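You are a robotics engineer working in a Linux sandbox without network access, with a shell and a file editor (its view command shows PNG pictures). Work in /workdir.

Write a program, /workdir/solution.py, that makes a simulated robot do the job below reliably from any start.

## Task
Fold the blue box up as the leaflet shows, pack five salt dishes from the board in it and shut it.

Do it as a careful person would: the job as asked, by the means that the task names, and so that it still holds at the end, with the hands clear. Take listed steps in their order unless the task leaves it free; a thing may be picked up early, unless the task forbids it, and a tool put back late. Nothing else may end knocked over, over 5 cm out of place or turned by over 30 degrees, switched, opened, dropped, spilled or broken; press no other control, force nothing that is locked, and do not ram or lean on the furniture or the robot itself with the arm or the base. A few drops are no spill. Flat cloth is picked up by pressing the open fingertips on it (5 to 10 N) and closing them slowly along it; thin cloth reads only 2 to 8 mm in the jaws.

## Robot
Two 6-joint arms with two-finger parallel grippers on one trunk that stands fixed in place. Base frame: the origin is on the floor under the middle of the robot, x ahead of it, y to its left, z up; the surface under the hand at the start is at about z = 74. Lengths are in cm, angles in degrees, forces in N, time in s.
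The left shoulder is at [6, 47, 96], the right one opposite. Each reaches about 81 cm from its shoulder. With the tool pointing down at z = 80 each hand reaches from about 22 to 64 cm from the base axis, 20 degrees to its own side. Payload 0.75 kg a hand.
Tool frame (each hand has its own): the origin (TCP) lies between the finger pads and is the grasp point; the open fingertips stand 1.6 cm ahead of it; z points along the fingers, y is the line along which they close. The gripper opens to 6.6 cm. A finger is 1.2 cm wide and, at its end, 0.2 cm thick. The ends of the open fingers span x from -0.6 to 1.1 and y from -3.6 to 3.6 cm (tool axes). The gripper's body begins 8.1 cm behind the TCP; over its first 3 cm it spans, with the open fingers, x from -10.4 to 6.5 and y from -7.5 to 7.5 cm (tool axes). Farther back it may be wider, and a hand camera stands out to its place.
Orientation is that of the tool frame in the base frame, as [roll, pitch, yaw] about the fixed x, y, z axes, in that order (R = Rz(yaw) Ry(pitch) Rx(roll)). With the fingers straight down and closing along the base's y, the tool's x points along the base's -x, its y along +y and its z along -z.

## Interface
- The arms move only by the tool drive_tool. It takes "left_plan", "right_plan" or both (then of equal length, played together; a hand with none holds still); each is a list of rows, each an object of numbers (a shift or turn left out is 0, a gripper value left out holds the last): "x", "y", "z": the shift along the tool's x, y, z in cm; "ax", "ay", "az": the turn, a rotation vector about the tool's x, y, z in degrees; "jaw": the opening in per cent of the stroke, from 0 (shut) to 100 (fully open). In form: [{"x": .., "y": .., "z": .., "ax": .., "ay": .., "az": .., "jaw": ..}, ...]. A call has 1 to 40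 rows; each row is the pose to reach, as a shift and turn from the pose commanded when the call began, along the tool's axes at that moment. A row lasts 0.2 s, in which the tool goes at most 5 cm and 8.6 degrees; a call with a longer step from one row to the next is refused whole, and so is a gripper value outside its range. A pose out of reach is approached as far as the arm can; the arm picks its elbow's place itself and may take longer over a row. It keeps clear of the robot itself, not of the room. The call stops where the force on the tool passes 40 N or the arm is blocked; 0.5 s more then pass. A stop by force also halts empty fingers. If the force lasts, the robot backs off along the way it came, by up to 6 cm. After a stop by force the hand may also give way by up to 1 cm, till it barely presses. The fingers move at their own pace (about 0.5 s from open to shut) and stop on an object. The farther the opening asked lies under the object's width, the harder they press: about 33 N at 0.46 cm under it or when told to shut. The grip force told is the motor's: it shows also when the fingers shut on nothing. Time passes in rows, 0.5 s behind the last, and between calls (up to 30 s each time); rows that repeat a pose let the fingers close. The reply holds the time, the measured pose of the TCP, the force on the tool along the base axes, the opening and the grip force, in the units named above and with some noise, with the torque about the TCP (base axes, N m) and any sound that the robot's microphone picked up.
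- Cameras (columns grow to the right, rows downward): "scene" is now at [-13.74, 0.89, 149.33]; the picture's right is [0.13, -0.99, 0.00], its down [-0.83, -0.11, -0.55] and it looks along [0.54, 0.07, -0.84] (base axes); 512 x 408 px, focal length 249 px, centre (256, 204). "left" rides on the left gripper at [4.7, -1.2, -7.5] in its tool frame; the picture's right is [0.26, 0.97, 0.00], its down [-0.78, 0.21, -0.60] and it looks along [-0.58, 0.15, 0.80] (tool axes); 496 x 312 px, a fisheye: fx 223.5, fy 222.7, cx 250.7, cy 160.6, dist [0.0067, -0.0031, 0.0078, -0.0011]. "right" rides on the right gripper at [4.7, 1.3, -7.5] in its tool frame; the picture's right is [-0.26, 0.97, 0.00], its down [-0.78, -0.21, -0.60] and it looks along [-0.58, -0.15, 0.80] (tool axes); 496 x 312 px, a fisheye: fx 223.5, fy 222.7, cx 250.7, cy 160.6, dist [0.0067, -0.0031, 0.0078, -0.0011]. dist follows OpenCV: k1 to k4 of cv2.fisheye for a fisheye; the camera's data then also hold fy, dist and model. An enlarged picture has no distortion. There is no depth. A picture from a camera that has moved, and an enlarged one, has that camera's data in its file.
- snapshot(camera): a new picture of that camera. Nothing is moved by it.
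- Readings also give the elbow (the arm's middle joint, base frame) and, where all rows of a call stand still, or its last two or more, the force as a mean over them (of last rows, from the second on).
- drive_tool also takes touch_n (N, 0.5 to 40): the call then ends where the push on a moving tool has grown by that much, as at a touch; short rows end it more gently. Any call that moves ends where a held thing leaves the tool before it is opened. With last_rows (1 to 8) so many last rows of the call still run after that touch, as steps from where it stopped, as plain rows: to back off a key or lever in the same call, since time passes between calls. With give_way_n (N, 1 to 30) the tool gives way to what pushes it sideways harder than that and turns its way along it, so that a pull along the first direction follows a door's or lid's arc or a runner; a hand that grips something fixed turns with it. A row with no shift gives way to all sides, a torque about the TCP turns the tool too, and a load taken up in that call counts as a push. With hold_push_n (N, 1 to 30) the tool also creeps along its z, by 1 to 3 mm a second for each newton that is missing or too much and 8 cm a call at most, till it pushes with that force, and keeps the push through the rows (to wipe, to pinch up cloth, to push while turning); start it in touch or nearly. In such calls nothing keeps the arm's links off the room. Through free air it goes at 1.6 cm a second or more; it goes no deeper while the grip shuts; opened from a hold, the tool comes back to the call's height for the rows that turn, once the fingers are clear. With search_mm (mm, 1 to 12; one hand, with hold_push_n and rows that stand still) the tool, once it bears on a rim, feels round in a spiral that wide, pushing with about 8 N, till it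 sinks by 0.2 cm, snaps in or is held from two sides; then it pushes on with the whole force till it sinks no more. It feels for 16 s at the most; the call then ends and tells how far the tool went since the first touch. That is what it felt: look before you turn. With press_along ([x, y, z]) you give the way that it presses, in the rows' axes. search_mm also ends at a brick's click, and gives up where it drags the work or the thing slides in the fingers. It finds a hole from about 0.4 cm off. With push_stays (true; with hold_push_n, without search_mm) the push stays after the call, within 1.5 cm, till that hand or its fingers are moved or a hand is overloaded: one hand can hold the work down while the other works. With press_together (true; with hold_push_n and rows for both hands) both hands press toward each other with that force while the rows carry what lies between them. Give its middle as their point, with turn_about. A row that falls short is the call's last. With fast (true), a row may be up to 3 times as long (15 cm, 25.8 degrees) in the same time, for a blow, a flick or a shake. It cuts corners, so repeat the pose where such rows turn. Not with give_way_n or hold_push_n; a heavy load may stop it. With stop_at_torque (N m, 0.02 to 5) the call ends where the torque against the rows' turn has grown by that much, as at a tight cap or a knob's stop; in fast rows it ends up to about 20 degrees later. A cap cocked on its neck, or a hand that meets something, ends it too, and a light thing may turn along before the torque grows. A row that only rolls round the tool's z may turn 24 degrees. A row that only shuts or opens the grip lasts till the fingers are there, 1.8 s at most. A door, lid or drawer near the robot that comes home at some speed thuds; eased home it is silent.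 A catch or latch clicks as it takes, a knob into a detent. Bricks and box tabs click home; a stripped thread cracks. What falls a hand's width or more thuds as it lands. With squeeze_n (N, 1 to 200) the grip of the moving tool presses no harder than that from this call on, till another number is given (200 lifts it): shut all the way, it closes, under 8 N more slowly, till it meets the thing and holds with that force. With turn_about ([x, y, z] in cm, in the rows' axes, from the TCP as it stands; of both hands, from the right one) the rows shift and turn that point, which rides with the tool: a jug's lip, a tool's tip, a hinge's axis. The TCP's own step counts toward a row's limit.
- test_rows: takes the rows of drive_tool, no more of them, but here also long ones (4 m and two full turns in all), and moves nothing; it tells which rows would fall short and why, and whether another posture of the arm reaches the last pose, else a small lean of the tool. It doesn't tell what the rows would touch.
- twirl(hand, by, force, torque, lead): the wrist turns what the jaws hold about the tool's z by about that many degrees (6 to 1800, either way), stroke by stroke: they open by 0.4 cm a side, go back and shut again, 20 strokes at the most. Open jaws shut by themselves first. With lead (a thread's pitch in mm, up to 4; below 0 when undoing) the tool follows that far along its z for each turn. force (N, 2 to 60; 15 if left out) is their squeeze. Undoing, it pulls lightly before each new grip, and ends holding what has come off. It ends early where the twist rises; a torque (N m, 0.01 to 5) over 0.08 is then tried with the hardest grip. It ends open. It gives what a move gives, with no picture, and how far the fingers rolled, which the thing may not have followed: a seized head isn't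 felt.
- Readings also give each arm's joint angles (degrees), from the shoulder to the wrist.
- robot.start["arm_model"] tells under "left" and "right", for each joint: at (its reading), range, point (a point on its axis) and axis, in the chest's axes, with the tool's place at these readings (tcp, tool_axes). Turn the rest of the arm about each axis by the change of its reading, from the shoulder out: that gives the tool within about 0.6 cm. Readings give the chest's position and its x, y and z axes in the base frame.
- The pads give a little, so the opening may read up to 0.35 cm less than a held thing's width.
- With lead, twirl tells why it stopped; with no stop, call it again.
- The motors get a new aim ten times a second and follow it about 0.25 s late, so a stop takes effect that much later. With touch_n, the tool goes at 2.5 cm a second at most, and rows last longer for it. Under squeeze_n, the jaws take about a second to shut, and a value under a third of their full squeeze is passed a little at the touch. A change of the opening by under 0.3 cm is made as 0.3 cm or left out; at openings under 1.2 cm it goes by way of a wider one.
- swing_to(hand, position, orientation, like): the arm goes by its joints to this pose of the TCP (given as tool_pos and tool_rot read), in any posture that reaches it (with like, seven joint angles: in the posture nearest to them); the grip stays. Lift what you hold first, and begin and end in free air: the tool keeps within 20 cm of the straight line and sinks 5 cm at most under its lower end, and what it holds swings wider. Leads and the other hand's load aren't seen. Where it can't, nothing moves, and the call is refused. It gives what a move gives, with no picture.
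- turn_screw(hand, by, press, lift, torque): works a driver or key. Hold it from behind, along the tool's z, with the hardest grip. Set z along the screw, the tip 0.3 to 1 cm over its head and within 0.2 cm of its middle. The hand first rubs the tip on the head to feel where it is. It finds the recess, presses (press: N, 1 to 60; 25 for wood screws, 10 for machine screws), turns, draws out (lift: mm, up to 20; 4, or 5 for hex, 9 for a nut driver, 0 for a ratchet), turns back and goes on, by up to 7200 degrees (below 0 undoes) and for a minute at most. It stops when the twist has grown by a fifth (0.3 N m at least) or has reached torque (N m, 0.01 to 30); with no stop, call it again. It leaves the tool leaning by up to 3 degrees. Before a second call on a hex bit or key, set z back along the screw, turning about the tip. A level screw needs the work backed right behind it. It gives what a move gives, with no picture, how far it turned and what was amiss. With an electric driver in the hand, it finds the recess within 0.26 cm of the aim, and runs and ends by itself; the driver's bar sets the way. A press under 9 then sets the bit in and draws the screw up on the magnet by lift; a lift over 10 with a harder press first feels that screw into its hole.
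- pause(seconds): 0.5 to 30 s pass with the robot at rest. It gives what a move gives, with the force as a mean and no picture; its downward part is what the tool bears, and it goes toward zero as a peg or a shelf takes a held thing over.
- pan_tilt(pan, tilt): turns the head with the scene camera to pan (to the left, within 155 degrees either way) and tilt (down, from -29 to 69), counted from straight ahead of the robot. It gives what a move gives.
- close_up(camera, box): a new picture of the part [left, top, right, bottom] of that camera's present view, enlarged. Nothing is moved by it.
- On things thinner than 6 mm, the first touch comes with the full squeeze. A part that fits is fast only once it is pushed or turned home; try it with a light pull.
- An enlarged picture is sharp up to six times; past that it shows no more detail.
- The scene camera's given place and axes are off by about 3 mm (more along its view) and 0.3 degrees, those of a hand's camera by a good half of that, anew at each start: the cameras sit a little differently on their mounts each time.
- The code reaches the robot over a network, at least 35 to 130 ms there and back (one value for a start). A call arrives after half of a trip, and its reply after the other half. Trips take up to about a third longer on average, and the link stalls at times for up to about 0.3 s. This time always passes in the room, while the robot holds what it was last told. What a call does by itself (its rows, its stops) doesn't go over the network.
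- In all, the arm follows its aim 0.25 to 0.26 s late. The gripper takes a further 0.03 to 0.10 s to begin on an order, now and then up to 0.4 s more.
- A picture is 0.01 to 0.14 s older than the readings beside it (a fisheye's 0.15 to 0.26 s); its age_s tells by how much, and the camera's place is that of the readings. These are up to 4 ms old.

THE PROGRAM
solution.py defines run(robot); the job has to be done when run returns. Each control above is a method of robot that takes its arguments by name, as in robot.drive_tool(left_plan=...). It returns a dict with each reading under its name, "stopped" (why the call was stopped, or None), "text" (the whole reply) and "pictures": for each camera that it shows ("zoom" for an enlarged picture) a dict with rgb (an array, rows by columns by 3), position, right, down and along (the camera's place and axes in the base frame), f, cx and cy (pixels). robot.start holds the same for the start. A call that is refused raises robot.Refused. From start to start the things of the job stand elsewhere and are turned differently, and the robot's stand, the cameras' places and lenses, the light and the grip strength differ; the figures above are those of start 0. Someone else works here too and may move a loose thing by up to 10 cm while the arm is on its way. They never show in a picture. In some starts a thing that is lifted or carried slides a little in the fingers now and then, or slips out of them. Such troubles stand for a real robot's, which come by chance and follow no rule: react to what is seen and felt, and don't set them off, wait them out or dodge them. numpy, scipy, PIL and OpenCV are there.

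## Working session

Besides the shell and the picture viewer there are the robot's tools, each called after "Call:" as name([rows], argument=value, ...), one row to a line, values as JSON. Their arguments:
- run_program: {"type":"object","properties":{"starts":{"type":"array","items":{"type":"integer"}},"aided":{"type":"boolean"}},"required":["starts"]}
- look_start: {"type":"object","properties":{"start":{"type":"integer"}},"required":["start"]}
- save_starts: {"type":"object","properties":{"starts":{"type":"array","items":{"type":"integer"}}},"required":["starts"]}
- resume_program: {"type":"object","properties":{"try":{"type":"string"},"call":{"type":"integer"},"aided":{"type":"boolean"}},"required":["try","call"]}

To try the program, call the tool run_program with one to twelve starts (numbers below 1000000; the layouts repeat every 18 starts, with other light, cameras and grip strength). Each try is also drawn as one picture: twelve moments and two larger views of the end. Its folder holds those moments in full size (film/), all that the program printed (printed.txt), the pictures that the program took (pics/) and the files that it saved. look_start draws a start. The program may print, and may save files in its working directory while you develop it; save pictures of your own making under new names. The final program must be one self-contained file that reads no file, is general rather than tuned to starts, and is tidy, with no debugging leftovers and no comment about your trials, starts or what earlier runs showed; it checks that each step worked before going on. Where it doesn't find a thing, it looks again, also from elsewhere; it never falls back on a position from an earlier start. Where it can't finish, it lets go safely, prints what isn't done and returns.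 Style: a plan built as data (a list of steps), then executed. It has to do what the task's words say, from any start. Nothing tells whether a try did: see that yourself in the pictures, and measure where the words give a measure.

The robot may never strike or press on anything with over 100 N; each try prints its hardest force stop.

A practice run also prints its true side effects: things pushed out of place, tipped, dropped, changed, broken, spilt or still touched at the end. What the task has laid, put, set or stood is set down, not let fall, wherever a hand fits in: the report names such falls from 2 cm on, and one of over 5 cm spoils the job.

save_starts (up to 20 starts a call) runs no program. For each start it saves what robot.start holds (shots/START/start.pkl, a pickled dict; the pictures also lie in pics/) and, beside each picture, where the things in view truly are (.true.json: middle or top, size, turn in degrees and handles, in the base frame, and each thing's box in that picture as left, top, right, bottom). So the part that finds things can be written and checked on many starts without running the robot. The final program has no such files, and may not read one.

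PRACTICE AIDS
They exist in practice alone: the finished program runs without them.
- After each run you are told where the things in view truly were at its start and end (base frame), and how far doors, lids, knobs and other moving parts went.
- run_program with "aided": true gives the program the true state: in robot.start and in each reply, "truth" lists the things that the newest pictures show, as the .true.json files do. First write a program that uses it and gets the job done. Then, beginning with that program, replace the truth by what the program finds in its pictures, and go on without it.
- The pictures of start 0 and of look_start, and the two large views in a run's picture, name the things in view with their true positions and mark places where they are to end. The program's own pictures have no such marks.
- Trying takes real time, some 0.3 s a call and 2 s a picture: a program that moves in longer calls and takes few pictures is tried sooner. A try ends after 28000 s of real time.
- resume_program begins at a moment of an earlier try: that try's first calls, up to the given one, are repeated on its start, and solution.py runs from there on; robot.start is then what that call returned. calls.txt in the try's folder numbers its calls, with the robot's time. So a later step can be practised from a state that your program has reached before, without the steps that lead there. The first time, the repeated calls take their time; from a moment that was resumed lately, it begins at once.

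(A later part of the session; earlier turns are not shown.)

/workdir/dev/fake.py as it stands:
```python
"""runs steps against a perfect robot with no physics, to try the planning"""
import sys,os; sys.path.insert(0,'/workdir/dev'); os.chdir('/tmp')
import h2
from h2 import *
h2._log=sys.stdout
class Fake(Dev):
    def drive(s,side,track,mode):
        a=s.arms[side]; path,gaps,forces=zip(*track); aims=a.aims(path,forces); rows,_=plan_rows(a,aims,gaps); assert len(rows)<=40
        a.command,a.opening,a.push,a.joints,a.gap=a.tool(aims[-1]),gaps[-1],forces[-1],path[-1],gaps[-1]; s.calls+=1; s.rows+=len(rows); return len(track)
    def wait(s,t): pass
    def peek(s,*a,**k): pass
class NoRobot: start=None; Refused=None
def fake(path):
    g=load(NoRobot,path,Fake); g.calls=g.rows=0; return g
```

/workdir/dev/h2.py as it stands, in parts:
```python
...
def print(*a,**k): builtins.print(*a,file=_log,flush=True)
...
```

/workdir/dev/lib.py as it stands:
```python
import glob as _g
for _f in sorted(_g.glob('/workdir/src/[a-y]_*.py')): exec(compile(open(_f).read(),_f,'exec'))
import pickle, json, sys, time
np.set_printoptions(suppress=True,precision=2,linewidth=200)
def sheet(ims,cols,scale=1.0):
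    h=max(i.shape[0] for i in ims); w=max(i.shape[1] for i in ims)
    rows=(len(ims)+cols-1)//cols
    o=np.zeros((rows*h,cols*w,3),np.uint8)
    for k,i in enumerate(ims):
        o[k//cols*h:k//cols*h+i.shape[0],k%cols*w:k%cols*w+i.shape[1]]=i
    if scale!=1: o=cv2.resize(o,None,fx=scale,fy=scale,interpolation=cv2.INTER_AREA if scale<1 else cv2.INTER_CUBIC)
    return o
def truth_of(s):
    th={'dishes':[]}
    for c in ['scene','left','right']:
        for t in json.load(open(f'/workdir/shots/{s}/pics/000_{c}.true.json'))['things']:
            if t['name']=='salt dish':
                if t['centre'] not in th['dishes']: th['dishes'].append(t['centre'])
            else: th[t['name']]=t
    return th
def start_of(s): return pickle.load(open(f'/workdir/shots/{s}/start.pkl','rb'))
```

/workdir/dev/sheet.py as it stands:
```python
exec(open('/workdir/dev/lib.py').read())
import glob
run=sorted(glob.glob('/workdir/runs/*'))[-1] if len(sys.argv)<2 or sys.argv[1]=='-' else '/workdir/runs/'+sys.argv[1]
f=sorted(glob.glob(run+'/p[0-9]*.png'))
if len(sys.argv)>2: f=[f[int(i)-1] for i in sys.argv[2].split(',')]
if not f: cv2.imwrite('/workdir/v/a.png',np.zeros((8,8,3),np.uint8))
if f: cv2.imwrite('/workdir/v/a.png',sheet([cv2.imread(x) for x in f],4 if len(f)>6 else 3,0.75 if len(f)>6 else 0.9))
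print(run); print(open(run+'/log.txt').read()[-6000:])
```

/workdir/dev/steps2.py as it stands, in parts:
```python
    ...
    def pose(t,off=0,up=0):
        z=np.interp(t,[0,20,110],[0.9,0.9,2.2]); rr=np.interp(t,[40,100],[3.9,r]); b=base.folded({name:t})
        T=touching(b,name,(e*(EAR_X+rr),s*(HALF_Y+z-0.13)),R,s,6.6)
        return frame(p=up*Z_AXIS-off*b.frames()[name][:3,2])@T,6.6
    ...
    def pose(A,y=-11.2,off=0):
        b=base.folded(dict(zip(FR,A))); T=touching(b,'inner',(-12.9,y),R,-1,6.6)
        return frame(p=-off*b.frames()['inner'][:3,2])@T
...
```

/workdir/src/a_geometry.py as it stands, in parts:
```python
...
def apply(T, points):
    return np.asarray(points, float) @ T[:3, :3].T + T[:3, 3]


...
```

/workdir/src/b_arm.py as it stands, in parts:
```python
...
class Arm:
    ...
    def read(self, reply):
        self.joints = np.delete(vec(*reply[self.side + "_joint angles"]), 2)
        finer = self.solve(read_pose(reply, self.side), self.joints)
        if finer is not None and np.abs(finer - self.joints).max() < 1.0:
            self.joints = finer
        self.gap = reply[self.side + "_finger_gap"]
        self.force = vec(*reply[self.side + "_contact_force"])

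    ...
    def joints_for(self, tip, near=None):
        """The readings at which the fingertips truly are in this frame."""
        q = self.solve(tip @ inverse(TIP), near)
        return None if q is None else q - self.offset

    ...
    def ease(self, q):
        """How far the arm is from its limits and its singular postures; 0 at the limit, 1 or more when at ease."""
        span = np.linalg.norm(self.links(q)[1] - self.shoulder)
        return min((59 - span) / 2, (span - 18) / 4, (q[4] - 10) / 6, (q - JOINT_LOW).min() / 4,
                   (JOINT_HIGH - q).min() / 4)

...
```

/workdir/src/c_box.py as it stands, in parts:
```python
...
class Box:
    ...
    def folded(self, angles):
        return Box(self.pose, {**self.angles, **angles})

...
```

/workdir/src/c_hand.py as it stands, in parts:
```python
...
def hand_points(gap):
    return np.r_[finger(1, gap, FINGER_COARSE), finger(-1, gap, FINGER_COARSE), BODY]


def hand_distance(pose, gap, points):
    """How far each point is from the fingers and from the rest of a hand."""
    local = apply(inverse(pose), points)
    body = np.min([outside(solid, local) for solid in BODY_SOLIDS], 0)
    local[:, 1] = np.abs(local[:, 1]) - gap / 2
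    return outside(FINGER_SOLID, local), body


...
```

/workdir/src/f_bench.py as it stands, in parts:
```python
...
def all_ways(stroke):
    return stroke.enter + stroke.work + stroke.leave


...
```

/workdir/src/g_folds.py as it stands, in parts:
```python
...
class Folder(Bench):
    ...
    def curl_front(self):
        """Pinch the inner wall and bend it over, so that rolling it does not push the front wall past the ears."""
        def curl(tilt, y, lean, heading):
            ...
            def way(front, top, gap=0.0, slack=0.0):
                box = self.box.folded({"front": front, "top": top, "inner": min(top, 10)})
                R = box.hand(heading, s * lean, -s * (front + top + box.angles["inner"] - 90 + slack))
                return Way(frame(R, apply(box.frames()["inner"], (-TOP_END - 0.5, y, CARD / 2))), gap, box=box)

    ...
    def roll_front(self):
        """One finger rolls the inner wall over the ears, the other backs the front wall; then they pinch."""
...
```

```bash
cd /workdir; cat src/d_vision.py; sed -n 1,160p dev/steps2.py
```

```text
# ---------------------------------------------------------------- pictures

class View:
    """A picture with its camera's true frame (columns: right, down, along)."""

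    def __init__(self, picture, pose):
        self.pose, self.rgb = pose, picture["rgb"]
        self.focal = vec(picture["f"], picture.get("fy", picture["f"]))
        self.centre = vec(picture["cx"], picture["cy"])
        self.dist = picture["dist"] if picture.get("model") == "fisheye" else None
        self.colour = self.rgb.astype(np.float32)
        self.blue = self.colour[..., 2] - self.colour[..., 0]
        self.hue = self.blue / (self.colour[..., 2] + self.colour[..., 0] + 12)

    def project(self, points, pose=None):
        local = apply(inverse(self.pose if pose is None else pose), points)
        if self.dist is None:
            return self.centre + self.focal * local[..., :2] / np.maximum(local[..., 2:], 1e-3)
        r = np.maximum(np.linalg.norm(local[..., :2], axis=-1, keepdims=True), 1e-9)
        t = np.arctan2(r, local[..., 2:])
        bent = t * (1 + sum(k * t ** (2 * i + 2) for i, k in enumerate(self.dist)))
        return self.centre + self.focal * local[..., :2] * bent / r

    def rays(self, pixels):
        m = (np.asarray(pixels, float) - self.centre) / self.focal
        if self.dist is None:
            local = np.concatenate([m, np.ones_like(m[..., :1])], -1)
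        else:
            bent = t = np.maximum(np.linalg.norm(m, axis=-1, keepdims=True), 1e-9)
            for _ in range(4):
                t = bent / (1 + sum(k * t ** (2 * i + 2) for i, k in enumerate(self.dist)))
            local = np.concatenate([m / bent * np.sin(t), np.cos(t)], -1)
        return unit(local @ self.pose[:3, :3].T)

    def on_level(self, pixels, z):
        rays, eye = self.rays(pixels), self.pose[:3, 3]
        return eye + rays * (z - eye[2]) / np.minimum(rays[..., 2:], -1e-3)

    def holds(self, pixels, margin=3):
        size = vec(*self.rgb.shape[1::-1])
        ok = np.all((pixels > margin) & (pixels < size - margin), axis=-1)
        if self.dist is not None:
            ok &= np.linalg.norm((pixels - self.centre) / self.focal, axis=-1) < 1.05
        return ok

    @staticmethod
    def sample(layer, pixels):
        return map_coordinates(layer, [pixels[..., 1] - 0.5, pixels[..., 0] - 0.5], order=1, mode="nearest")


def outline_samples(spacing=0.4):
    """Points along every panel's outline on the flat blank: panel, point, direction of the edge, way out."""
    rows = []
    for k, (_, _, _, outline) in enumerate(PANELS.values()):
        corners = np.array(outline, float)
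        for a, b in zip(corners, np.roll(corners, -1, 0)):
            length, along = np.linalg.norm(b - a), unit(b - a)
            out = vec(-along[1], along[0])
            if cv2.pointPolygonTest(corners.astype(np.float32), tuple((a + b) / 2 + 0.02 * out), False) > 0:
                out = -out
            if length > 0.7:
                count = int(length / spacing)
                for t in 0.2 + (length - 0.4) * (np.arange(count) + 0.5) / count:
                    rows.append([k, *(a + t * along), CARD / 2, *along, 0, *out, 0])
    rows = np.array(rows)
    return rows[:, 0].astype(int), rows[:, 1:4], rows[:, 4:7], rows[:, 7:10]


EDGE_PANEL, EDGE_POINT, EDGE_ALONG, EDGE_OUT = outline_samples()


def cast(frames, eye, rays):
    """How far each ray runs to each panel; infinite where it misses."""
    depth = np.full((len(frames), len(rays)), np.inf)
    for k, T in enumerate(frames):
        origin, way = apply(inverse(T), eye), rays @ T[:3, :3]
        for level in (0.0, CARD):
            t = (level - origin[2]) / np.where(np.abs(way[:, 2]) < 1e-9, 1e-9, way[:, 2])
            cell = np.floor(np.clip((origin[:2] + t[:, None] * way[:, :2] + (17, 19)) * GRID, 0,
                                    np.array(PANEL_MASKS.shape[1:]) - 1)).astype(int)
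            hit = (t > 0) & PANEL_MASKS[k, cell[:, 0], cell[:, 1]]
            depth[k] = np.where(hit, np.minimum(depth[k], t), depth[k])
    return depth


def place(frames, panel, points):
    return np.einsum("nij,nj->ni", frames[panel, :3, :3], points) + frames[panel, :3, 3]


def visible_edges(box, view):
    """The box's edge points that the view shows: panel, point on the blank, pixel, the way out in the picture,
    and the panel seen behind (-1 for none)."""
    frames, eye = np.array(list(box.frames().values())), view.pose[:3, 3]
    turn = frames[EDGE_PANEL, :3, :3]
    to_eye = np.einsum("nji,nj->ni", turn, eye - place(frames, EDGE_PANEL, EDGE_POINT))
    face = np.sign(to_eye[:, 2])
    points = EDGE_POINT + np.outer(np.where((to_eye * EDGE_OUT).sum(1) > 0, -face, face), Z_AXIS) * CARD / 2
    world = place(frames, EDGE_PANEL, points)
    pixels = view.project(world)
    along = unit(view.project(place(frames, EDGE_PANEL, points + 0.02 * EDGE_ALONG)) - pixels)
    normal = np.c_[-along[:, 1], along[:, 0]]
    inward = view.project(place(frames, EDGE_PANEL, EDGE_POINT - 0.3 * EDGE_OUT)) - pixels
    normal *= -np.sign((inward * normal).sum(1))[:, None]
    keep = np.flatnonzero(view.holds(pixels) & ((world - eye) @ view.pose[:3, 2] > 1))
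    panel, points, pixels, normal = EDGE_PANEL[keep], points[keep], pixels[keep], normal[keep]
    distance = np.linalg.norm(world[keep] - eye, axis=1)
    depth = cast(frames, eye, view.rays(np.r_[pixels - normal, pixels + 2.5 * normal]))
    before, behind = depth[:, :len(keep)], depth[:, len(keep):]
    before[panel, np.arange(len(keep))] = np.inf
    seen = (before.min(0) > distance - 0.35) & (behind.min(0) > distance - 0.6)
    behind = np.where(np.isinf(behind.min(0)), -1, behind.argmin(0))
    return panel[seen], points[seen], pixels[seen], normal[seen], behind[seen]


def match_outline(box, view, reach):
    """Where the box's outline against the background lies in the picture, within `reach` pixels of the model's."""
    panel, points, pixels, normal, behind = visible_edges(box, view)
    free = behind < 0
    panel, points, pixels, normal = panel[free], points[free], pixels[free], normal[free]
    steps = np.arange(-reach, reach + 0.1, 0.5)
    line = pixels[:, None] + normal[:, None] * steps[None, :, None]
    n = normal[:, None]
    drop = view.sample(view.blue, line - n) - view.sample(view.blue, line + n)
    drop *= (view.sample(view.hue, line - 2.5 * n) > 0.1) & (view.sample(view.hue, line + 2.5 * n) < -0.05)
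    drop *= view.holds(line)
    best = (drop * (1 - 0.3 * np.abs(steps) / reach)).argmax(1)
    peak = drop[np.arange(len(best)), best]
    weight = np.clip(drop - 0.6 * peak[:, None], 0, None) * (np.abs(steps - steps[best][:, None]) < 2.5)
    shift = (weight * steps).sum(1) / np.maximum(weight.sum(1), 1e-9)
    found = peak > 22
    return panel[found], points[found], (pixels + normal * shift[:, None])[found], normal[found]


def misfit(box, view, match, pose=None):
    panel, points, target, normal = match
    world = place(np.array(list(box.frames().values())), panel, points)
    return ((view.project(world, pose) - target) * normal).sum(1)


def locate_camera(box, view, reaches=(30, 20, 12, 7, 4, 3)):
    """Correct the view's frame so that the box's outline fits. Returns the matched edge points."""
    for reach in reaches:
        match = match_outline(box, view, reach)
        if len(match[0]) < 30:
            return None
        fit = least_squares(lambda x: np.r_[misfit(box, view, match, view.pose @ nudge(x)), 0.2 * x],
                            np.zeros(6), loss="soft_l1", f_scale=0.3 + reach / 10, max_nfev=15)
        view.pose = view.pose @ nudge(fit.x)
    good = np.abs(misfit(box, view, match)) < 0.8
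    return tuple(m[good] for m in match) if good.sum() >= 60 and good.mean() > 0.7 else None


def find_blank(view, table):
    """The flat blank's pose, roughly, by matching its shape on the table."""
    cell = 0.5
    x, y = np.meshgrid(np.arange(0, 85, cell), np.arange(-75, 45, cell), indexing="ij")
    pixels = view.project(np.stack([x, y, np.full_like(x, table + CARD)], -1))
    hue = view.sample(view.hue, pixels)
    bright = view.sample(view.colour.max(2), pixels) > 70
    evidence = (((hue > 0.13) * 1.0 - (hue < -0.08)) * bright * view.holds(pixels)).astype(np.float32)
    shape, best = PANEL_MASKS.any(0), (0.0, None)
    u, v = np.meshgrid(*[np.arange(-30, 30, cell)] * 2, indexing="ij")
    padded = cv2.copyMakeBorder(evidence, 60, 60, 60, 60, cv2.BORDER_CONSTANT, value=0)
    for yaw in np.arange(-90, 90, 2.0):
        i = np.clip((cosd(yaw) * u + sind(yaw) * v + 17) * GRID, 0, shape.shape[0] - 1).astype(int)
        j = np.clip((cosd(yaw) * v - sind(yaw) * u + 19) * GRID, 0, shape.shape[1] - 1).astype(int)
        inside = shape[i, j].astype(np.float32)
        template = 2 * inside - cv2.dilate(inside, np.ones((7, 7)))
        score = cv2.matchTemplate(padded, template, cv2.TM_CCORR) / inside.sum()
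        i, j = np.unravel_index(score.argmax(), score.shape)
        if score[i, j] > best[0]:
            best = score[i, j], frame(rot_z(yaw), (i * cell, j * cell - 75, table))
    return Box(best[1]) if best[0] > 0.45 else None


def calibrate(box, arms, scene_error, shots):
    """Fit the blank's place, the arms' joint offsets and the cameras' mounts to pictures of the flat blank.
    A shot is (side or None for the scene camera, readings or the given camera frame, view, match)."""
    def unpack(x):
        for k, side in enumerate(SIDES):
            arms[side].offset, arms[side].mount = x[10 + 12 * k:16 + 12 * k], x[16 + 12 * k:22 + 12 * k]
        return Box(box.pose @ frame(rot_z(x[3]), x[:3])), x[4:10]

    weights = []
    for _, _, view, match in shots:
        slope = np.array([misfit(box, view, match, view.pose @ nudge(d)) - misfit(box, view, match)
                          for d in 0.01 * np.eye(6)]) / 0.01
        spread = np.linalg.inv(slope @ slope.T + 1e-3 * np.eye(6)) * 0.7 ** 2
        weights.append(np.linalg.inv(np.linalg.cholesky(spread + np.diag([0.03] * 3 + [0.08] * 3) ** 2)))
    prior = np.r_[50, 50, 0.15, 50, 0.3, 0.3, 0.5, [0.3] * 3, np.tile([1.5, 1, 1.5, 4, 4, 4] + [0.18] * 6, 2)]

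    def errors(x):
        moved, error = unpack(x)
        out = []
        for (side, given, view, _), weight in zip(shots, weights):
            eye = given @ nudge(error) if side is None else arms[side].eye(given)
            step = inverse(inverse(box.pose) @ view.pose) @ inverse(moved.pose) @ eye
            out.append(weight @ np.r_[step[:3, 3], rotvec(step[:3, :3])])
        return np.r_[np.concatenate(out), x / prior]

    fit = least_squares(errors, np.zeros(34), loss="soft_l1", f_scale=2.0, x_scale=np.minimum(prior, 1))
    moved, scene_error[:] = unpack(fit.x)
    return moved, np.sqrt((fit.fun[:6 * len(shots)].reshape(-1, 6) ** 2).mean(1))


from harness import *
def on(g,crease,t,base=None): return (base or g.box).folded({crease:t}).frames()[crease]
def overbend(g,side,peak=152,bank=30):
    s=SIGN[side]; f=s*3.3; R=hand(0,0,-s*bank)
    arc=lambda t,r,n=0: at(g,(0,s*(HALF_Y+r*cosd(t)+n*sind(t)),0.14+r*sind(t)-n*cosd(t)),R,f)
    g.go(side,arc(20,5.2),arc(1.5,4.6),speed=5,fine=1)
    g.go(side,arc(4,3.8),*[arc(t,3.1,0.15) for t in np.linspace(18,peak,21)],speed=5,mode=STIFF,fine=1); g.robot.pause(seconds=8); look(g,'over',side=side,finger=f)
    g.go(side,*[arc(t,3.1,0.15) for t in np.arange(peak,69,-10)],arc(70,6),speed=8); look(g,'rel',side=side,finger=f)
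def ear(g,side,e,gap=1.9,r=2.8,z=2.2,wait=6,bank=8):
    """the shut fingers start the ear, then the inner finger takes it on and the jaws pinch it against the wall"""
    s=SIGN[side]; W=5.0; name=side+(' front' if e<0 else ' back')+' ear'
    side_angle=g.box.angles[side+' side']
    def arc(t,r,n,z,w,b):
        y0=HALF_Y+(z-0.13)*cosd(side_angle)
        return at(g,(e*(EAR_X+r*cosd(t)+n*sind(t)),s*(y0-r*sind(t)+n*cosd(t)),z),hand(0,0,-s*b),-s*w/2),w
    t0=g.box.angles[name]
    rise(g,side,7); g.swing(side,arc(t0,3.7,1.3,7,0,30)[0],0); g.go(side,arc(t0,3.9,1.3,0.9,0,30),fine=1)
    g.go(side,*[arc(t,3.9,0.3+0.5*sind(t),0.9+max(0,t-5)/55,0,30) for t in np.linspace(t0,35,5)],speed=5,mode=STIFF); print(ang(g,side+' side',name),rel(g,side))
    g.go(side,*[arc(t,3.9,0.3+0.5*sind(t),0.9+max(0,t-5)/55,0,30) for t in np.linspace(45,65,3)],speed=5,mode=STIFF); look(g,'start',side=side)
    if g.box.angles[name]<45: raise Trouble('ear')
    g.go(side,arc(68,r,0.9,z,0,bank),arc(68,r,0.9,z,W,bank),speed=5,mode=STIFF)
    g.go(side,*[arc(t,r,0.3+0.6*sind(t),z,W,bank) for t in np.linspace(80,125,5)],speed=5,mode=STIFF); look(g,'sweep',side=side,finger=-s*W/2)
    y0=HALF_Y+(z-0.13)*cosd(side_angle)
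    P=lambda w,o=0.2,z=z: (at(g,(e*(EAR_X-r),s*(y0+o),z-w*sind(bank)),hand(0,0,-s*bank),s*w/2),w)
    g.go(side,P(3.2),P(gap),speed=3,mode=STIFF,hold=2); g.robot.pause(seconds=wait); look(g,'pinch',side=side,finger=s*gap/2)
    g.go(side,P(W,1.0),speed=5); g.go(side,P(W,1.0,7.5)); look(g,'rel')
def ear(g,side,e,peak=150,bank=30,wait=6,r=3.3,lean=0):
    s=SIGN[side]; name=side+(' front' if e<0 else ' back')+' ear'; R=hand(0,lean,-s*bank)
    base=g.box.folded({}); t0=base.angles[name]
    def pose(t,off=0,up=0):
        z=np.interp(t,[0,20,110],[0.9,0.9,2.2]); rr=np.interp(t,[40,100],[3.9,r]); b=base.folded({name:t})
        T=touching(b,name,(e*(EAR_X+rr),s*(HALF_Y+z-0.13)),R,s,6.6)
        return frame(p=up*Z_AXIS-off*b.frames()[name][:3,2])@T,6.6
    rise(g,side,7); g.swing(side,pose(t0,1.0,6)[0],6.6); g.go(side,pose(t0,1.0),fine=1); txt=''
    for a,b in ((t0,35),(35,70),(70,100),(100,125),(125,peak)):
        g.go(side,*[pose(t) for t in np.linspace(a,b,5)[1:]],speed=5,mode=STIFF); txt+=' %d:%s'%(b,ang(g,side+' side',name))
        if g.reply['stopped']: print(txt); look(g,'stop'); raise Trouble('stop')
    print(txt); g.robot.pause(seconds=wait); look(g,'over',side=side,finger=s*3.3)
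    g.go(side,*[pose(t) for t in np.arange(peak-10,79,-10)],pose(75,0.5),pose(75,0.5,5),speed=6); look(g,'rel')
FR=('front','top','inner')
def peel(g,side,name,P,out,path,bank=42,skew=0,F=4.5,pre=0.15,chase=0.15,wait=3):
    """path: list of angle dicts"""
    a=g.arms[side]; s=SIGN[side]; out=unit(vec(*out,0)); P=vec(*P,0.1)+0.5*abs(sind(skew))*out; f=s*3.3; box=g.box.folded({})
    R=box.pose[:3,:3]@hand(np.degrees(np.arctan2(out[1],out[0]))-90*s+skew,0,-s*bank)
    fr=lambda A: box.folded(A).frames()[name]
    pose=lambda A,d,h=0: frame(R,apply(fr(A),P+d*out)+h*Z_AXIS)@frame(p=(0,-f,0))
    push=lambda A: -F*fr(A)[:3,:3]@out
    err=lambda A: (a.tip()[:3,3]-pose(A,0)[:3,3])@box.pose[:3,:3]
    rise(g,side); g.swing(side,pose({},0.5,8),6.6); g.go(side,pose({},0.4,0.7),fine=2)
    g.go(side,pose({},0.4,-0.25),speed=2,mode=SOFT); e=err({}); txt='land %s'%e; P[2]+=e[2]+0.02
    g.go(side,pose({},0.3),pose({},-0.05),speed=2,mode=SOFT); txt+=' edge %s'%err({})
    g.go(side,(pose({},-pre),None,push({})),speed=2,mode=SOFT); txt+=' push %s'%err({})
    for k,A in enumerate(path):
        g.go(side,(pose(A,-pre-chase*(k+1)/len(path)),None,push(A)),speed=2,mode=STIFF); txt+=' %s'%err(A)
    print(txt); g.robot.pause(seconds=wait); look(g,'lift',side=side,finger=f)
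    g.go(side,pose(A,0),pose(A,1.3),speed=5,mode=SOFT); look(g,'rel',side=side,finger=f)
def raise_front(g,wait=5):
    side='right'; R=hand(0,0,20); base=g.box.folded({}); A0=vec(*[base.angles[n] for n in FR])
    def pose(A,y=-11.2,off=0):
        b=base.folded(dict(zip(FR,A))); T=touching(b,'inner',(-12.9,y),R,-1,6.6)
        return frame(p=-off*b.frames()['inner'][:3,2])@T
    T=pose(A0,off=0.3); T[2,3]=max(T[2,3],base.pose[2,3]+0.25+3.3*sind(30)); print('under',apply(inverse(base.pose)@T,(0,-3.3,0)))
    out=frame(p=-3*base.pose[:3,1])
    g.go(side,out@T,fine=1); g.go(side,T,speed=4); txt=''
    A1=vec(92,35,28); t0=0.1
    for t in (0.35,0.7,1):
        g.go(side,*[pose(A0+(A1-A0)*u) for u in np.linspace(t0,t,5)[1:]],speed=6,mode=STIFF); t0=t; txt+=' %s'%ang(g,*FR)
    print(txt); g.robot.pause(seconds=wait); look(g,'up',side=side,finger=-3.3)
    g.go(side,*[pose(A0+(A1-A0)*u) for u in (0.85,0.7,0.55)],out@pose(A0+(A1-A0)*0.55),speed=6); look(g,'rel')
def roll(g,y=-4,lean=5,spot=-13.2):
    side='right'; base=g.box.folded({}); A0=vec(*[base.angles[n] for n in FR])
    def pose(A,off=0,up=0):
        S=A[1]+A[2]; tilt=np.interp(S,[0,60,100,165],[15,18,18,0]); R=hand(90,lean,-tilt)
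        b=base.folded(dict(zip(FR,A))); T=touching(b,'inner',(spot,y),R,-1,0.0)
        T=frame(p=up*Z_AXIS-off*b.frames()['inner'][:3,2])@T
        x=apply(inverse(base.pose),T[:3,3])[0]; gap=max(0,(x+HALF_X+0.17)/cosd(tilt))
        return T@frame(p=(0,gap/2,0)),gap
    rise(g,side,11); g.swing(side,pose(A0,0.8,5)[0],0); g.go(side,pose(A0,0.8),fine=1); txt=''
    prev=A0
    for A in (vec(90,max(A0[1],25),max(A0[2],22)),vec(90,45,45),vec(90,60,60),vec(90,75,75),vec(90,86,86)):
        g.go(side,*[pose(prev+(A-prev)*u) for u in np.linspace(0,1,6)[1:]],speed=5,mode=STIFF); prev=A
        look(g,'roll %s'%A,P=(-3,0,2),mag=4,side=side); print(g.arms[side].gap)
    T=pose(vec(90,90,90))[0]
    g.go(side,(T,0.6),speed=3,mode=STIFF,hold=3); g.robot.pause(seconds=2); look(g,'pinch',side=side)
    g.go(side,(T,3.0),speed=3); rise(g,side,9); look(g,'rel')
def near(g,side,f,tag,w=36):
    a=g.arms[side]; v=View(g.robot.start['pictures'][side] if side in g.robot.start.get('pictures',{}) else g.robot.snapshot(camera=side)['pictures'][side],a.eye(a.joints))
    u=v.project(apply(a.tip(),(0,f,0)))
    r=g.robot.close_up(camera=side,box=[int(u[0]-w),int(u[1]-w*0.63),int(u[0]+w),int(u[1]+w*0.63)]); g.truth=r.get('truth'); _k=sys.modules['harness']._k; _k[0]+=1
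    im=r['pictures']['zoom']['rgb'][:,:,::-1].copy(); cv2.putText(im,tag,(5,20),0,0.6,(0,0,255),2); cv2.imwrite('p%02d.png'%_k[0],im)
def grip_wall(g,side,wall,x=0,z=1.4):
    s=SIGN[wall]; t=g.box.angles[wall+' side']; R=hand(0,0,-s*(90-t))
    P=apply(inverse(g.box.pose)@g.box.frames()[wall+' side'],(x,s*(HALF_Y+z),CARD/2))
    rise(g,side,9); g.swing(side,at(g,P,R)@frame(p=(0,0,-7)),2.5); g.go(side,at(g,P,R)@frame(p=(0,0,-3.5)),fine=1); g.go(side,at(g,P,R),speed=5,fine=1)
    g.go(side,(at(g,P,R),0),mode=SOFT,hold=2); return at(g,P,R)
def pitched(g,T,X,deg):
    return about(apply(g.box.pose,(X,0,0)),deg*g.box.pose[:3,1])@T
def under_front(g,side,A,y=11.2,X=-12.9,base=None,heading=-15):
    s=SIGN[side]; R=hand(heading*s,0,-30*s)
    return touching((base or g.box).folded(dict(zip(FR,A))),'inner',(X,s*y),R,s,6.6)
def grip_wall(g,side,wall,x=0,z=1.2,lean=0):
    s=SIGN[wall]; t=g.box.angles[wall+' side']; R=rot((-s*(90-t),0,0))@hand(0,lean)
    P=apply(inverse(g.box.pose)@g.box.frames()[wall+' side'],(x,s*(HALF_Y+z),CARD/2))
    rise(g,side,9); g.swing(side,frame(p=(0,0,7))@at(g,P,R),2.5); g.go(side,frame(p=(0,0,3.5))@at(g,P,R),fine=1); g.go(side,at(g,P,R),speed=5,fine=1)
    g.go(side,(at(g,P,R),0),mode=SOFT,hold=2); return at(g,P,R)
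def rock(g,T,X,degs,lift=0.2,side='right',wait=5):
    base=g.box.folded({}); f=lambda d: frame(p=(0,0,lift*min(1,abs(d)/10)))@about(apply(base.pose,(X,0,0)),d*base.pose[:3,1])@T
    d0=0
    for d in degs:
        g.go(side,*[f(u) for u in np.linspace(d0,d,4)[1:]],speed=5,mode=STIFF); d0=d
        if d==degs[-1]: g.robot.pause(seconds=wait)
        look(g,'pitch %d'%d,side=side,mag=3); print(g.arms[side].strain); g.box.pose=base.pose
    g.go(side,*[f(u) for u in np.linspace(d0,0,8)[1:]],speed=5,mode=STIFF); look(g,'back',side=side)
def rock(g,T,X,degs,lift=0.0,side='right',wait=5,share=0.6):
    base=g.box.folded({})
    def f(d):
        P=about(apply(base.pose,(X,0,0)),d*base.pose[:3,1])@T
        return frame(rot(share*d*base.pose[:3,1])@T[:3,:3],P[:3,3]+(0,0,lift*min(1,abs(d)/10)))
    d0=0
    for d in degs:
        g.go(side,*[f(u) for u in np.linspace(d0,d,4)[1:]],speed=5,mode=STIFF); d0=d
        if d==degs[-1]: g.robot.pause(seconds=wait)
        look(g,'pitch %d'%d,side=side,mag=3); print(g.arms[side].strain); g.box.pose=base.pose
    g.go(side,*[f(u) for u in np.linspace(d0,0,8)[1:]],speed=5,mode=STIFF); look(g,'back',side=side)
def more(g,cams=('scene','right','left')):
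    T={}
    for c in cams:
        g.truth=g.robot.snapshot(camera=c)['truth']
        for t in things(g): T[t['name']+str(t.get('centre') if 'dish' in t['name'] else '')]=t
    g.truth=list(T.values()); true_box(g); save(g,'c%d'%g.robot.n,True); return '[%d] '%g.robot.n+angles(g)
def raise_front(g,wait=4):
    side='right'; R=hand(0,0,20); base=g.box.folded({}); A0=vec(*[base.angles[n] for n in FR])
    def pose(A,y=-11.2,off=0):
        b=base.folded(dict(zip(FR,A))); T=touching(b,'inner',(-12.9,y),R,-1,6.6)
        return frame(p=-off*b.frames()['inner'][:3,2])@T
    T=pose(A0,off=0.3); T[2,3]=max(T[2,3],base.pose[2,3]+0.25+3.3*sind(20))
    out=frame(p=-3*base.pose[:3,1])
    g.go(side,out@T,fine=1); g.go(side,T,speed=4)
    A1=vec(90,8,6)
    g.go(side,*[pose(A0+(A1-A0)*u) for u in np.linspace(0.1,1,12)],speed=3,mode=STIFF)
    g.robot.pause(seconds=wait); print('up',more(g))
    g.go(side,*[pose(A0+(A1-A0)*u) for u in (0.85,0.7,0.55,0.45)],out@pose(A0+(A1-A0)*0.45),speed=6); print('rel',more(g))
def roll(g,y=-6,lean=5,spot=-13.2,stages=(15,45,75,105,135,160,172)):
    side='right'; base=g.box.folded({}); F0=base.angles['front']
    def pose(S,off=0,up=0):
        """S<0: the front wall is still that far short of upright"""
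        A=(90+min(S,0),np.interp(S,[F0-90,0,20,130,180],[1,7,20,92,90]),np.interp(S,[F0-90,0,20,130,180],[1,5,8,38,90]))
        tilt=np.interp(S,[-40,0,45,100],[0,22,25,0]); R=hand(90,lean,-tilt)
        b=base.folded(dict(zip(FR,A))); T=touching(b,'inner',(spot,y),R,-1,0.0)
        T=frame(p=up*Z_AXIS-off*b.frames()['inner'][:3,2])@T
        x=apply(inverse(base.pose),T[:3,3])[0]; gap=max(0,(x+HALF_X+np.interp(S,[95,125],[0.8,0.17]))/cosd(tilt))
        return T@frame(p=(0,gap/2,0)),gap
    S0=F0-90
    rise(g,side,11); g.swing(side,pose(S0,0.8,5)[0],0); g.go(side,pose(S0,0.8),fine=1)
    for S in stages:
        g.go(side,*[pose(u) for u in np.linspace(S0,S,7)[1:]],speed=5,mode=STIFF); S0=S
        look(g,'roll %s'%S,P=(-3,0,2),mag=4,side=side)
    T=pose(180)[0]
    g.go(side,(T,0.6),speed=3,mode=STIFF,hold=3); g.robot.pause(seconds=2); look(g,'pinch',side=side)
    g.go(side,(T,3.0),speed=3); rise(g,side,9); look(g,'rel'); print(more(g))
```

View /workdir/v/leaf.png

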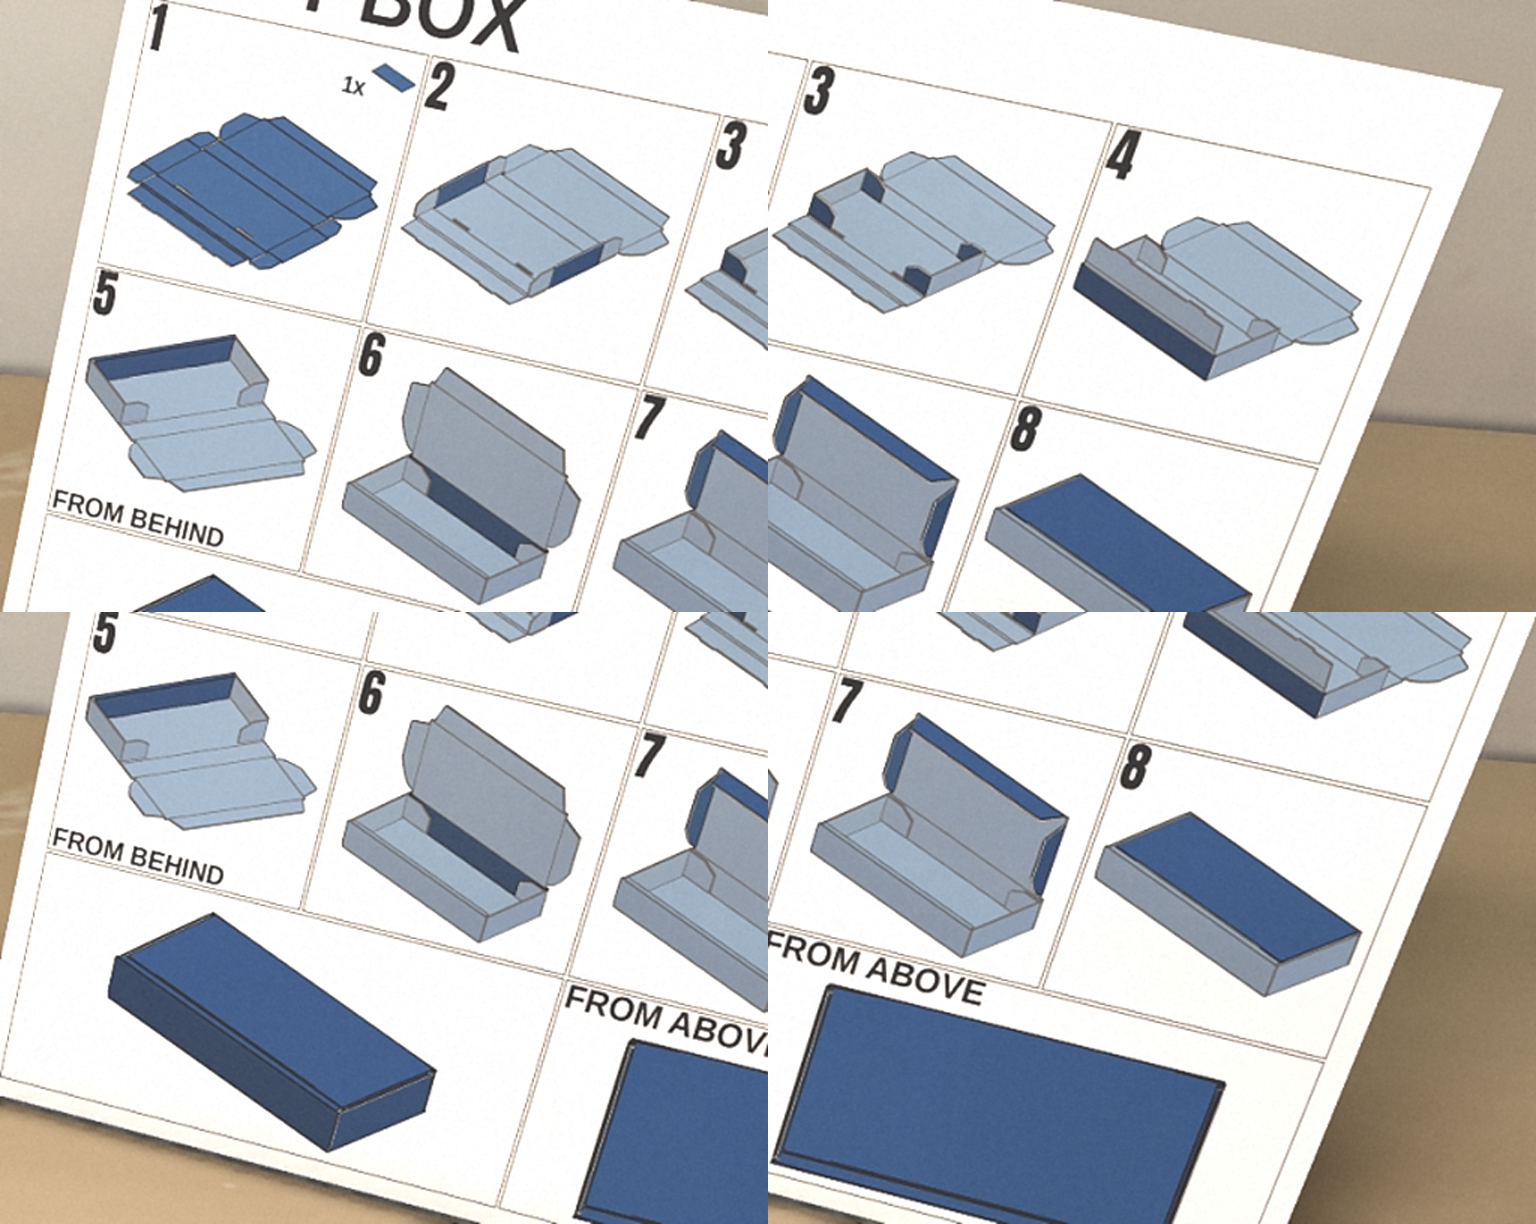

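View /workdir/start0/pics/000_scene.png

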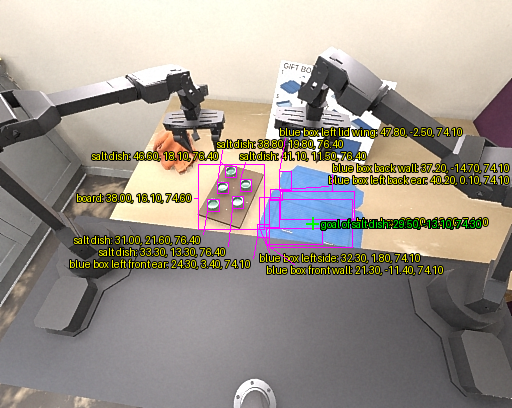

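```bash
cd /workdir; cat > dev/why.py <<'EOF'
def why(g,side,ways,other=None,touched=()):
    arm=g.arms[side]
    for k,way in enumerate(ways):
        q=arm.joints_for(way.pose)
        if q is None: print(k,'no IK'); continue
        limbs, points = arm.limbs(q), apply(way.pose, hand_points(way.gap))
        d=dict(ease=1.5*arm.ease(q),plate=np.maximum(points[:, 0] - PLATE_EDGE, points[:, 2] - PLATE_TOP).min() - 0.7,table=points[-len(BODY):, 2].min() - g.table)
        d['things']=np.min(hand_distance(way.pose, way.gap, g.things))
        if other is not None:
            d['other']=np.min(hand_distance(way.pose, way.gap, other[0])); d['olimb']=np.min(hand_distance(way.pose, way.gap, other[1])) - LINK_RADIUS
        if way.box is not None:
            card, meant = way.box.points(touched); fingers, body = hand_distance(way.pose, way.gap, card)
            d['body']=body.min(); d['fing']=fingers[~meant].min()+(1.0 if touched else 0)
        bad={k:round(float(v),1) for k,v in d.items() if v<1}
        if bad: print(k,q.round(),bad)
class Spy(Exception): pass
def spy(g,fn,*a,variants=None,nth=0):
    """show why the nth choose of a step fails"""
    real=g.choose; n=[0]
    def choose(side,make,vs,other=None):
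        if n[0]<nth: n[0]+=1; return real(side,make,vs,other)
        vs=list(vs)
        for v in (variants or vs[:1]):
            s=make(*v); print('variant',v); why(g,side,all_ways(s),other,s.touched)
        raise Spy
    g.choose=choose
    try: fn(*a)
    except Spy: pass
    del g.choose
EOF
cat >> dev/fake.py <<'EOF'
exec(open('/workdir/dev/why.py').read())
EOF
cat > /tmp/a.py <<'EOF'
exec(open('/workdir/dev/fake.py').read()); g=fake('045_start8/c228')
print(g.box.pose[:3,3],g.box.angles)
spy(g,g.curl_front,variants=[(42,-3,15,90),(42,-3,15,-90)])
EOF
python3 /tmp/a.py
```

```text
[ 35.38 -12.89  74.12] {'front': 49.5, 'top': 1.4, 'inner': 1.4, 'back': 0.1, 'lid': -0.0, 'tuck': 0.0, 'left side': 81.7, 'left front ear': 81.3, 'left back ear': 82.7, 'left wing': 0.0, 'right side': 80.4, 'right front ear': 84.1, 'right back ear': 89.7, 'right wing': 0.0}
variant (42, -3, 15, 90)
7 [ 57.  14. 132. -30.  14.  -1.] {'ease': 1.0, 'plate': 0.6}
8 [ 60.  14. 134. -55.  14.  27.] {'plate': -0.1}
9 [ 63.  15. 136. -76.  17.  50.] {'plate': -0.8}
10 [ 65.  16. 137. -88.  21.  65.] {'plate': -1.4}
11 [ 68.  17. 138. -96.  26.  75.] {'plate': -2.3}
12 [  71.   19.  138. -100.   31.   82.] {'plate': -3.0}
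13 [  74.   22.  139. -102.   37.   88.] {'plate': -3.6}
14 [ 59.  14. 134. -34.  13.   5.] {'ease': 0.6, 'plate': -0.6}
15 [ 59.  14. 134. -34.  13.   5.] {'ease': 0.6, 'plate': -0.6}
variant (42, -3, 15, -90)
7 [ 56.  13. 133. -31.  13. 180.] {'ease': -2.9, 'plate': 0.6}
8 [  59.   14.  135.  -58.   14. -151.] {'ease': 0.9, 'plate': -0.1}
9 [  62.   14.  136.  -78.   16. -128.] {'plate': -0.8}
10 [  65.   16.  138.  -91.   21. -113.] {'plate': -1.7}
11 [  68.   17.  139.  -98.   26. -103.] {'plate': -2.4}
12 [  71.   19.  139. -101.   32.  -96.] {'plate': -3.0}
13 [  74.   22.  140. -103.   37.  -91.] {'plate': -4.0}
14 [  58.   14.  135.  -35.   12. -174.] {'ease': -0.8, 'plate': -0.6}
15 [  58.   14.  135.  -35.   12. -174.] {'ease': -0.8, 'plate': -0.6}
16 [ 59.   2. 137. -20.  21. 171.] {'ease': 0.3}
```

```bash
cd /workdir; sed -i 's/R = box.hand(heading, s \* lean, -s \* (front + top/R = box.hand(heading, s * lean, s * (front + top/' src/g_folds.py
cat > /tmp/a.py <<'EOF'
exec(open('/workdir/dev/fake.py').read()); g=fake('045_start8/c228')
t=time.time(); g.curl_front(); print(time.time()-t)
g.box=g.box.folded({'front':45,'top':50,'inner':8}); g.roll_front(); print(time.time()-t)
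EOF
python3 /tmp/a.py
```

```text
   right curl 1.5 [50 -3  5 90]
   left holder -0.0 [  4.9   9.  -25.   36. ]
0.2343738079071045
   right roll 1.5 [-3  5 90]
0.3508117198944092
```

Call:
resume_program(try="045_start8", call=228, aided=true)

```text
start 8: the program ran to its end; ended at 387 s after 39 calls; force stops 0; side effects: gift box is still touched; gift box back is still touched; gift box left side is still touched; picture: runs/047_start8/film.png
truly, at the start (base frame, cm): blue box middle [35.4, -13.8, 74.1], turned -86.0 degrees; salt dish middle [46.4, 22.6, 76.4], turned -100.0 degrees; blue box inside top [35.6, -13.8, 74.3], turned -86.0 degrees; salt dish middle [33.2, 17.3, 76.4], turned -100.0 degrees; salt dish middle [38.5, 24.0, 76.4], turned -100.0 degrees; salt dish middle [41.1, 15.8, 76.4], turned -100.0 degrees; salt dish middle [30.6, 25.5, 76.4], turned -100.0 degrees; board middle [37.8, 20.3, 74.6], turned -100.0 degrees; blue box left side middle [34.2, 1.3, 74.1], turned to 0.0 degrees (shut 90.0, open 0.0); blue box left back ear middle [42.3, 1.9, 74.1], turned to 0.0 degrees (shut 90.0, open 0.0); blue box left front ear middle [26.0, 0.6, 74.1], turned to 0.0 degrees (shut 90.0, open 0.0); blue box back wall middle [43.5, -13.1, 74.1], turned to -0.0 degrees (shut 90.0, open 0.0); blue box front wall middle [27.3, -14.4, 74.1], turned to -0.0 degrees (shut 90.0, open 0.0); blue box wall top middle [25.0, -14.6, 74.1], turned to -0.0 degrees (shut 90.0, open 0.0); blue box inner wall middle [22.8, -14.8, 74.1], turned to 0.0 degrees (shut 90.0, open 0.0); blue box left lid wing middle [50.3, 1.6, 74.1], turned to 0.0 degrees (shut 90.0, open 0.0)
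truly, at the end (base frame, cm): blue box middle [34.8, -12.8, 74.1], turned -87.0 degrees; salt dish middle [46.4, 22.6, 76.4], turned -100.0 degrees; blue box inside top [35.0, -12.8, 74.3], turned -87.0 degrees; salt dish middle [33.2, 17.3, 76.4], turned -100.0 degrees; salt dish middle [38.5, 24.0, 76.4], turned -100.0 degrees; salt dish middle [41.1, 15.8, 76.4], turned -100.0 degrees; salt dish middle [30.6, 25.5, 76.4], turned -100.0 degrees; blue box left back ear middle [40.4, -1.5, 76.2], turned to 82.6 degrees (shut 90.0, open 0.0); blue box left side middle [34.2, 0.4, 76.1], turned to 85.9 degrees (shut 90.0, open 0.0); blue box inner wall middle [27.5, -13.2, 79.0], turned to 71.3 degrees (shut 90.0, open 0.0); blue box wall top middle [26.1, -13.2, 77.6], turned to 18.6 degrees (shut 90.0, open 0.0); blue box front wall middle [27.4, -13.2, 75.7], turned to 51.8 degrees (shut 90.0, open 0.0); blue box back wall middle [42.9, -12.5, 74.1], turned to 0.1 degrees (shut 90.0, open 0.0); blue box left front ear middle [28.2, -2.2, 76.3], turned to 83.7 degrees (shut 90.0, open 0.0); blue box left lid wing middle [50.1, 2.0, 74.2], turned to 0.0 degrees (shut 90.0, open 0.0); blue box right side middle [35.4, -26.1, 76.1], turned to 86.1 degrees (shut 90.0, open 0.0)
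truly, parts that move: blue box left side turns from 90 (shut) to 0 (open) degrees: 0 at the start, 0 to 85.9 on the way, 85.9 at the end; blue box left back ear turns from 90 (shut) to 0 (open) degrees: 0 at the start, 0 to 82.7 on the way, 82.6 at the end; blue box left front ear turns from 90 (shut) to 0 (open) degrees: 0 at the start, 0 to 95.8 on the way, 83.7 at the end; blue box back wall turns from 90 (shut) to 0 (open) degrees: -0 at the start, -0 to 0.1 on the way, 0.1 at the end; blue box front wall turns from 90 (shut) to 0 (open) degrees: -0 at the start, -0 to 91.4 on the way, 51.8 at the end; blue box wall top turns from 90 (shut) to 0 (open) degrees: -0 at the start, -0 to 42.1 on the way, 18.6 at the end; blue box inner wall turns from 90 (shut) to 0 (open) degrees: 0 at the start, 0 to 124.8 on the way, 71.3 at the end; blue box left lid wing turns from 90 (shut) to 0 (open) degrees: 0 at the start, 0 to 0 on the way, 0 at the end
```

```bash
cd /workdir; python3 dev/sheet.py
```

```text
/workdir/runs/047_start8
   right curl 1.5 [50 -3  5 90]
   left holder -0.0 [  4.9   9.  -25.   36. ]
[234] look [35.3, -12.9] 4 tilt 0 | ls=82 lfe=81 lbe=83 rfe=84
[239] [84  3  3] [35.3, -12.9] 4 tilt 0 | front=82 top=4 inner=3 lfe=88 rfe=88 tip [-6.72 -2.88  5.23] F [-11. -11.   4.] gap 0.21
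[241] [63. 43. 10.] [35.3, -12.9] 4 tilt 0 | front=74 top=14 inner=26 lfe=86 rfe=86 tip [-7.07 -2.83  5.11] F [-7. -8.  8.] gap 0.27
[243] [40. 85. 10.] [35.3, -12.9] 4 tilt 0 | front=47 top=13 inner=80 lfe=81 rfe=84 tip [-8.66 -2.82  3.97] F [-14. -10.  12.] gap 0.23
[247] curled [35.3, -12.9] 4 tilt 0 | front=50 inner=47
   right roll 1.5 [-3  5 90]
[248] look [35.3, -12.9] 4 tilt 0 | 
[253] [82. 15. 10.] [35.2, -12.9] 4 tilt 0 | front=69 inner=51 lfe=84 tip [-6.85 -3.05  6.96] F [-11. -11.   2.] gap 0.57
[255] [88. 85. 15.] [35.2, -12.9] 4 tilt 0 | front=91 top=10 inner=88 lfe=96 rfe=96 tip [-4.87 -2.9   4.38] F [-8. -8.  9.] gap 3.76
[257] [ 90. 100.  30.] [35.2, -12.9] 4 tilt 0 | inner=113 lfe=91 rfe=91 tip [-4.78 -2.83  2.98] F [ 2. -0. 18.] gap 2.92
[259] [ 90. 100.  55.] [35.2, -12.9] 4 tilt 0 | top=14 inner=116 rs=81 tip [-4.83 -2.82  2.67] F [ 0. -5. 29.] gap 2.71
[261] [90. 92. 82.] [35.2, -12.8] 4 tilt 0 | top=18 inner=119 tip [-5.03 -2.81  2.47] F [8. 3. 8.] gap 2.48
[263] [90. 92. 82.] [35.2, -12.8] 4 tilt 0 | top=24 inner=121 tip [-5.17 -2.81  2.22] F [ 0. -5. 27.] gap 2.18
[267] rolled [34.8, -12.8] 3 tilt 0 | front=52 top=19 inner=71 ls=86 lfe=84 rfe=84
```

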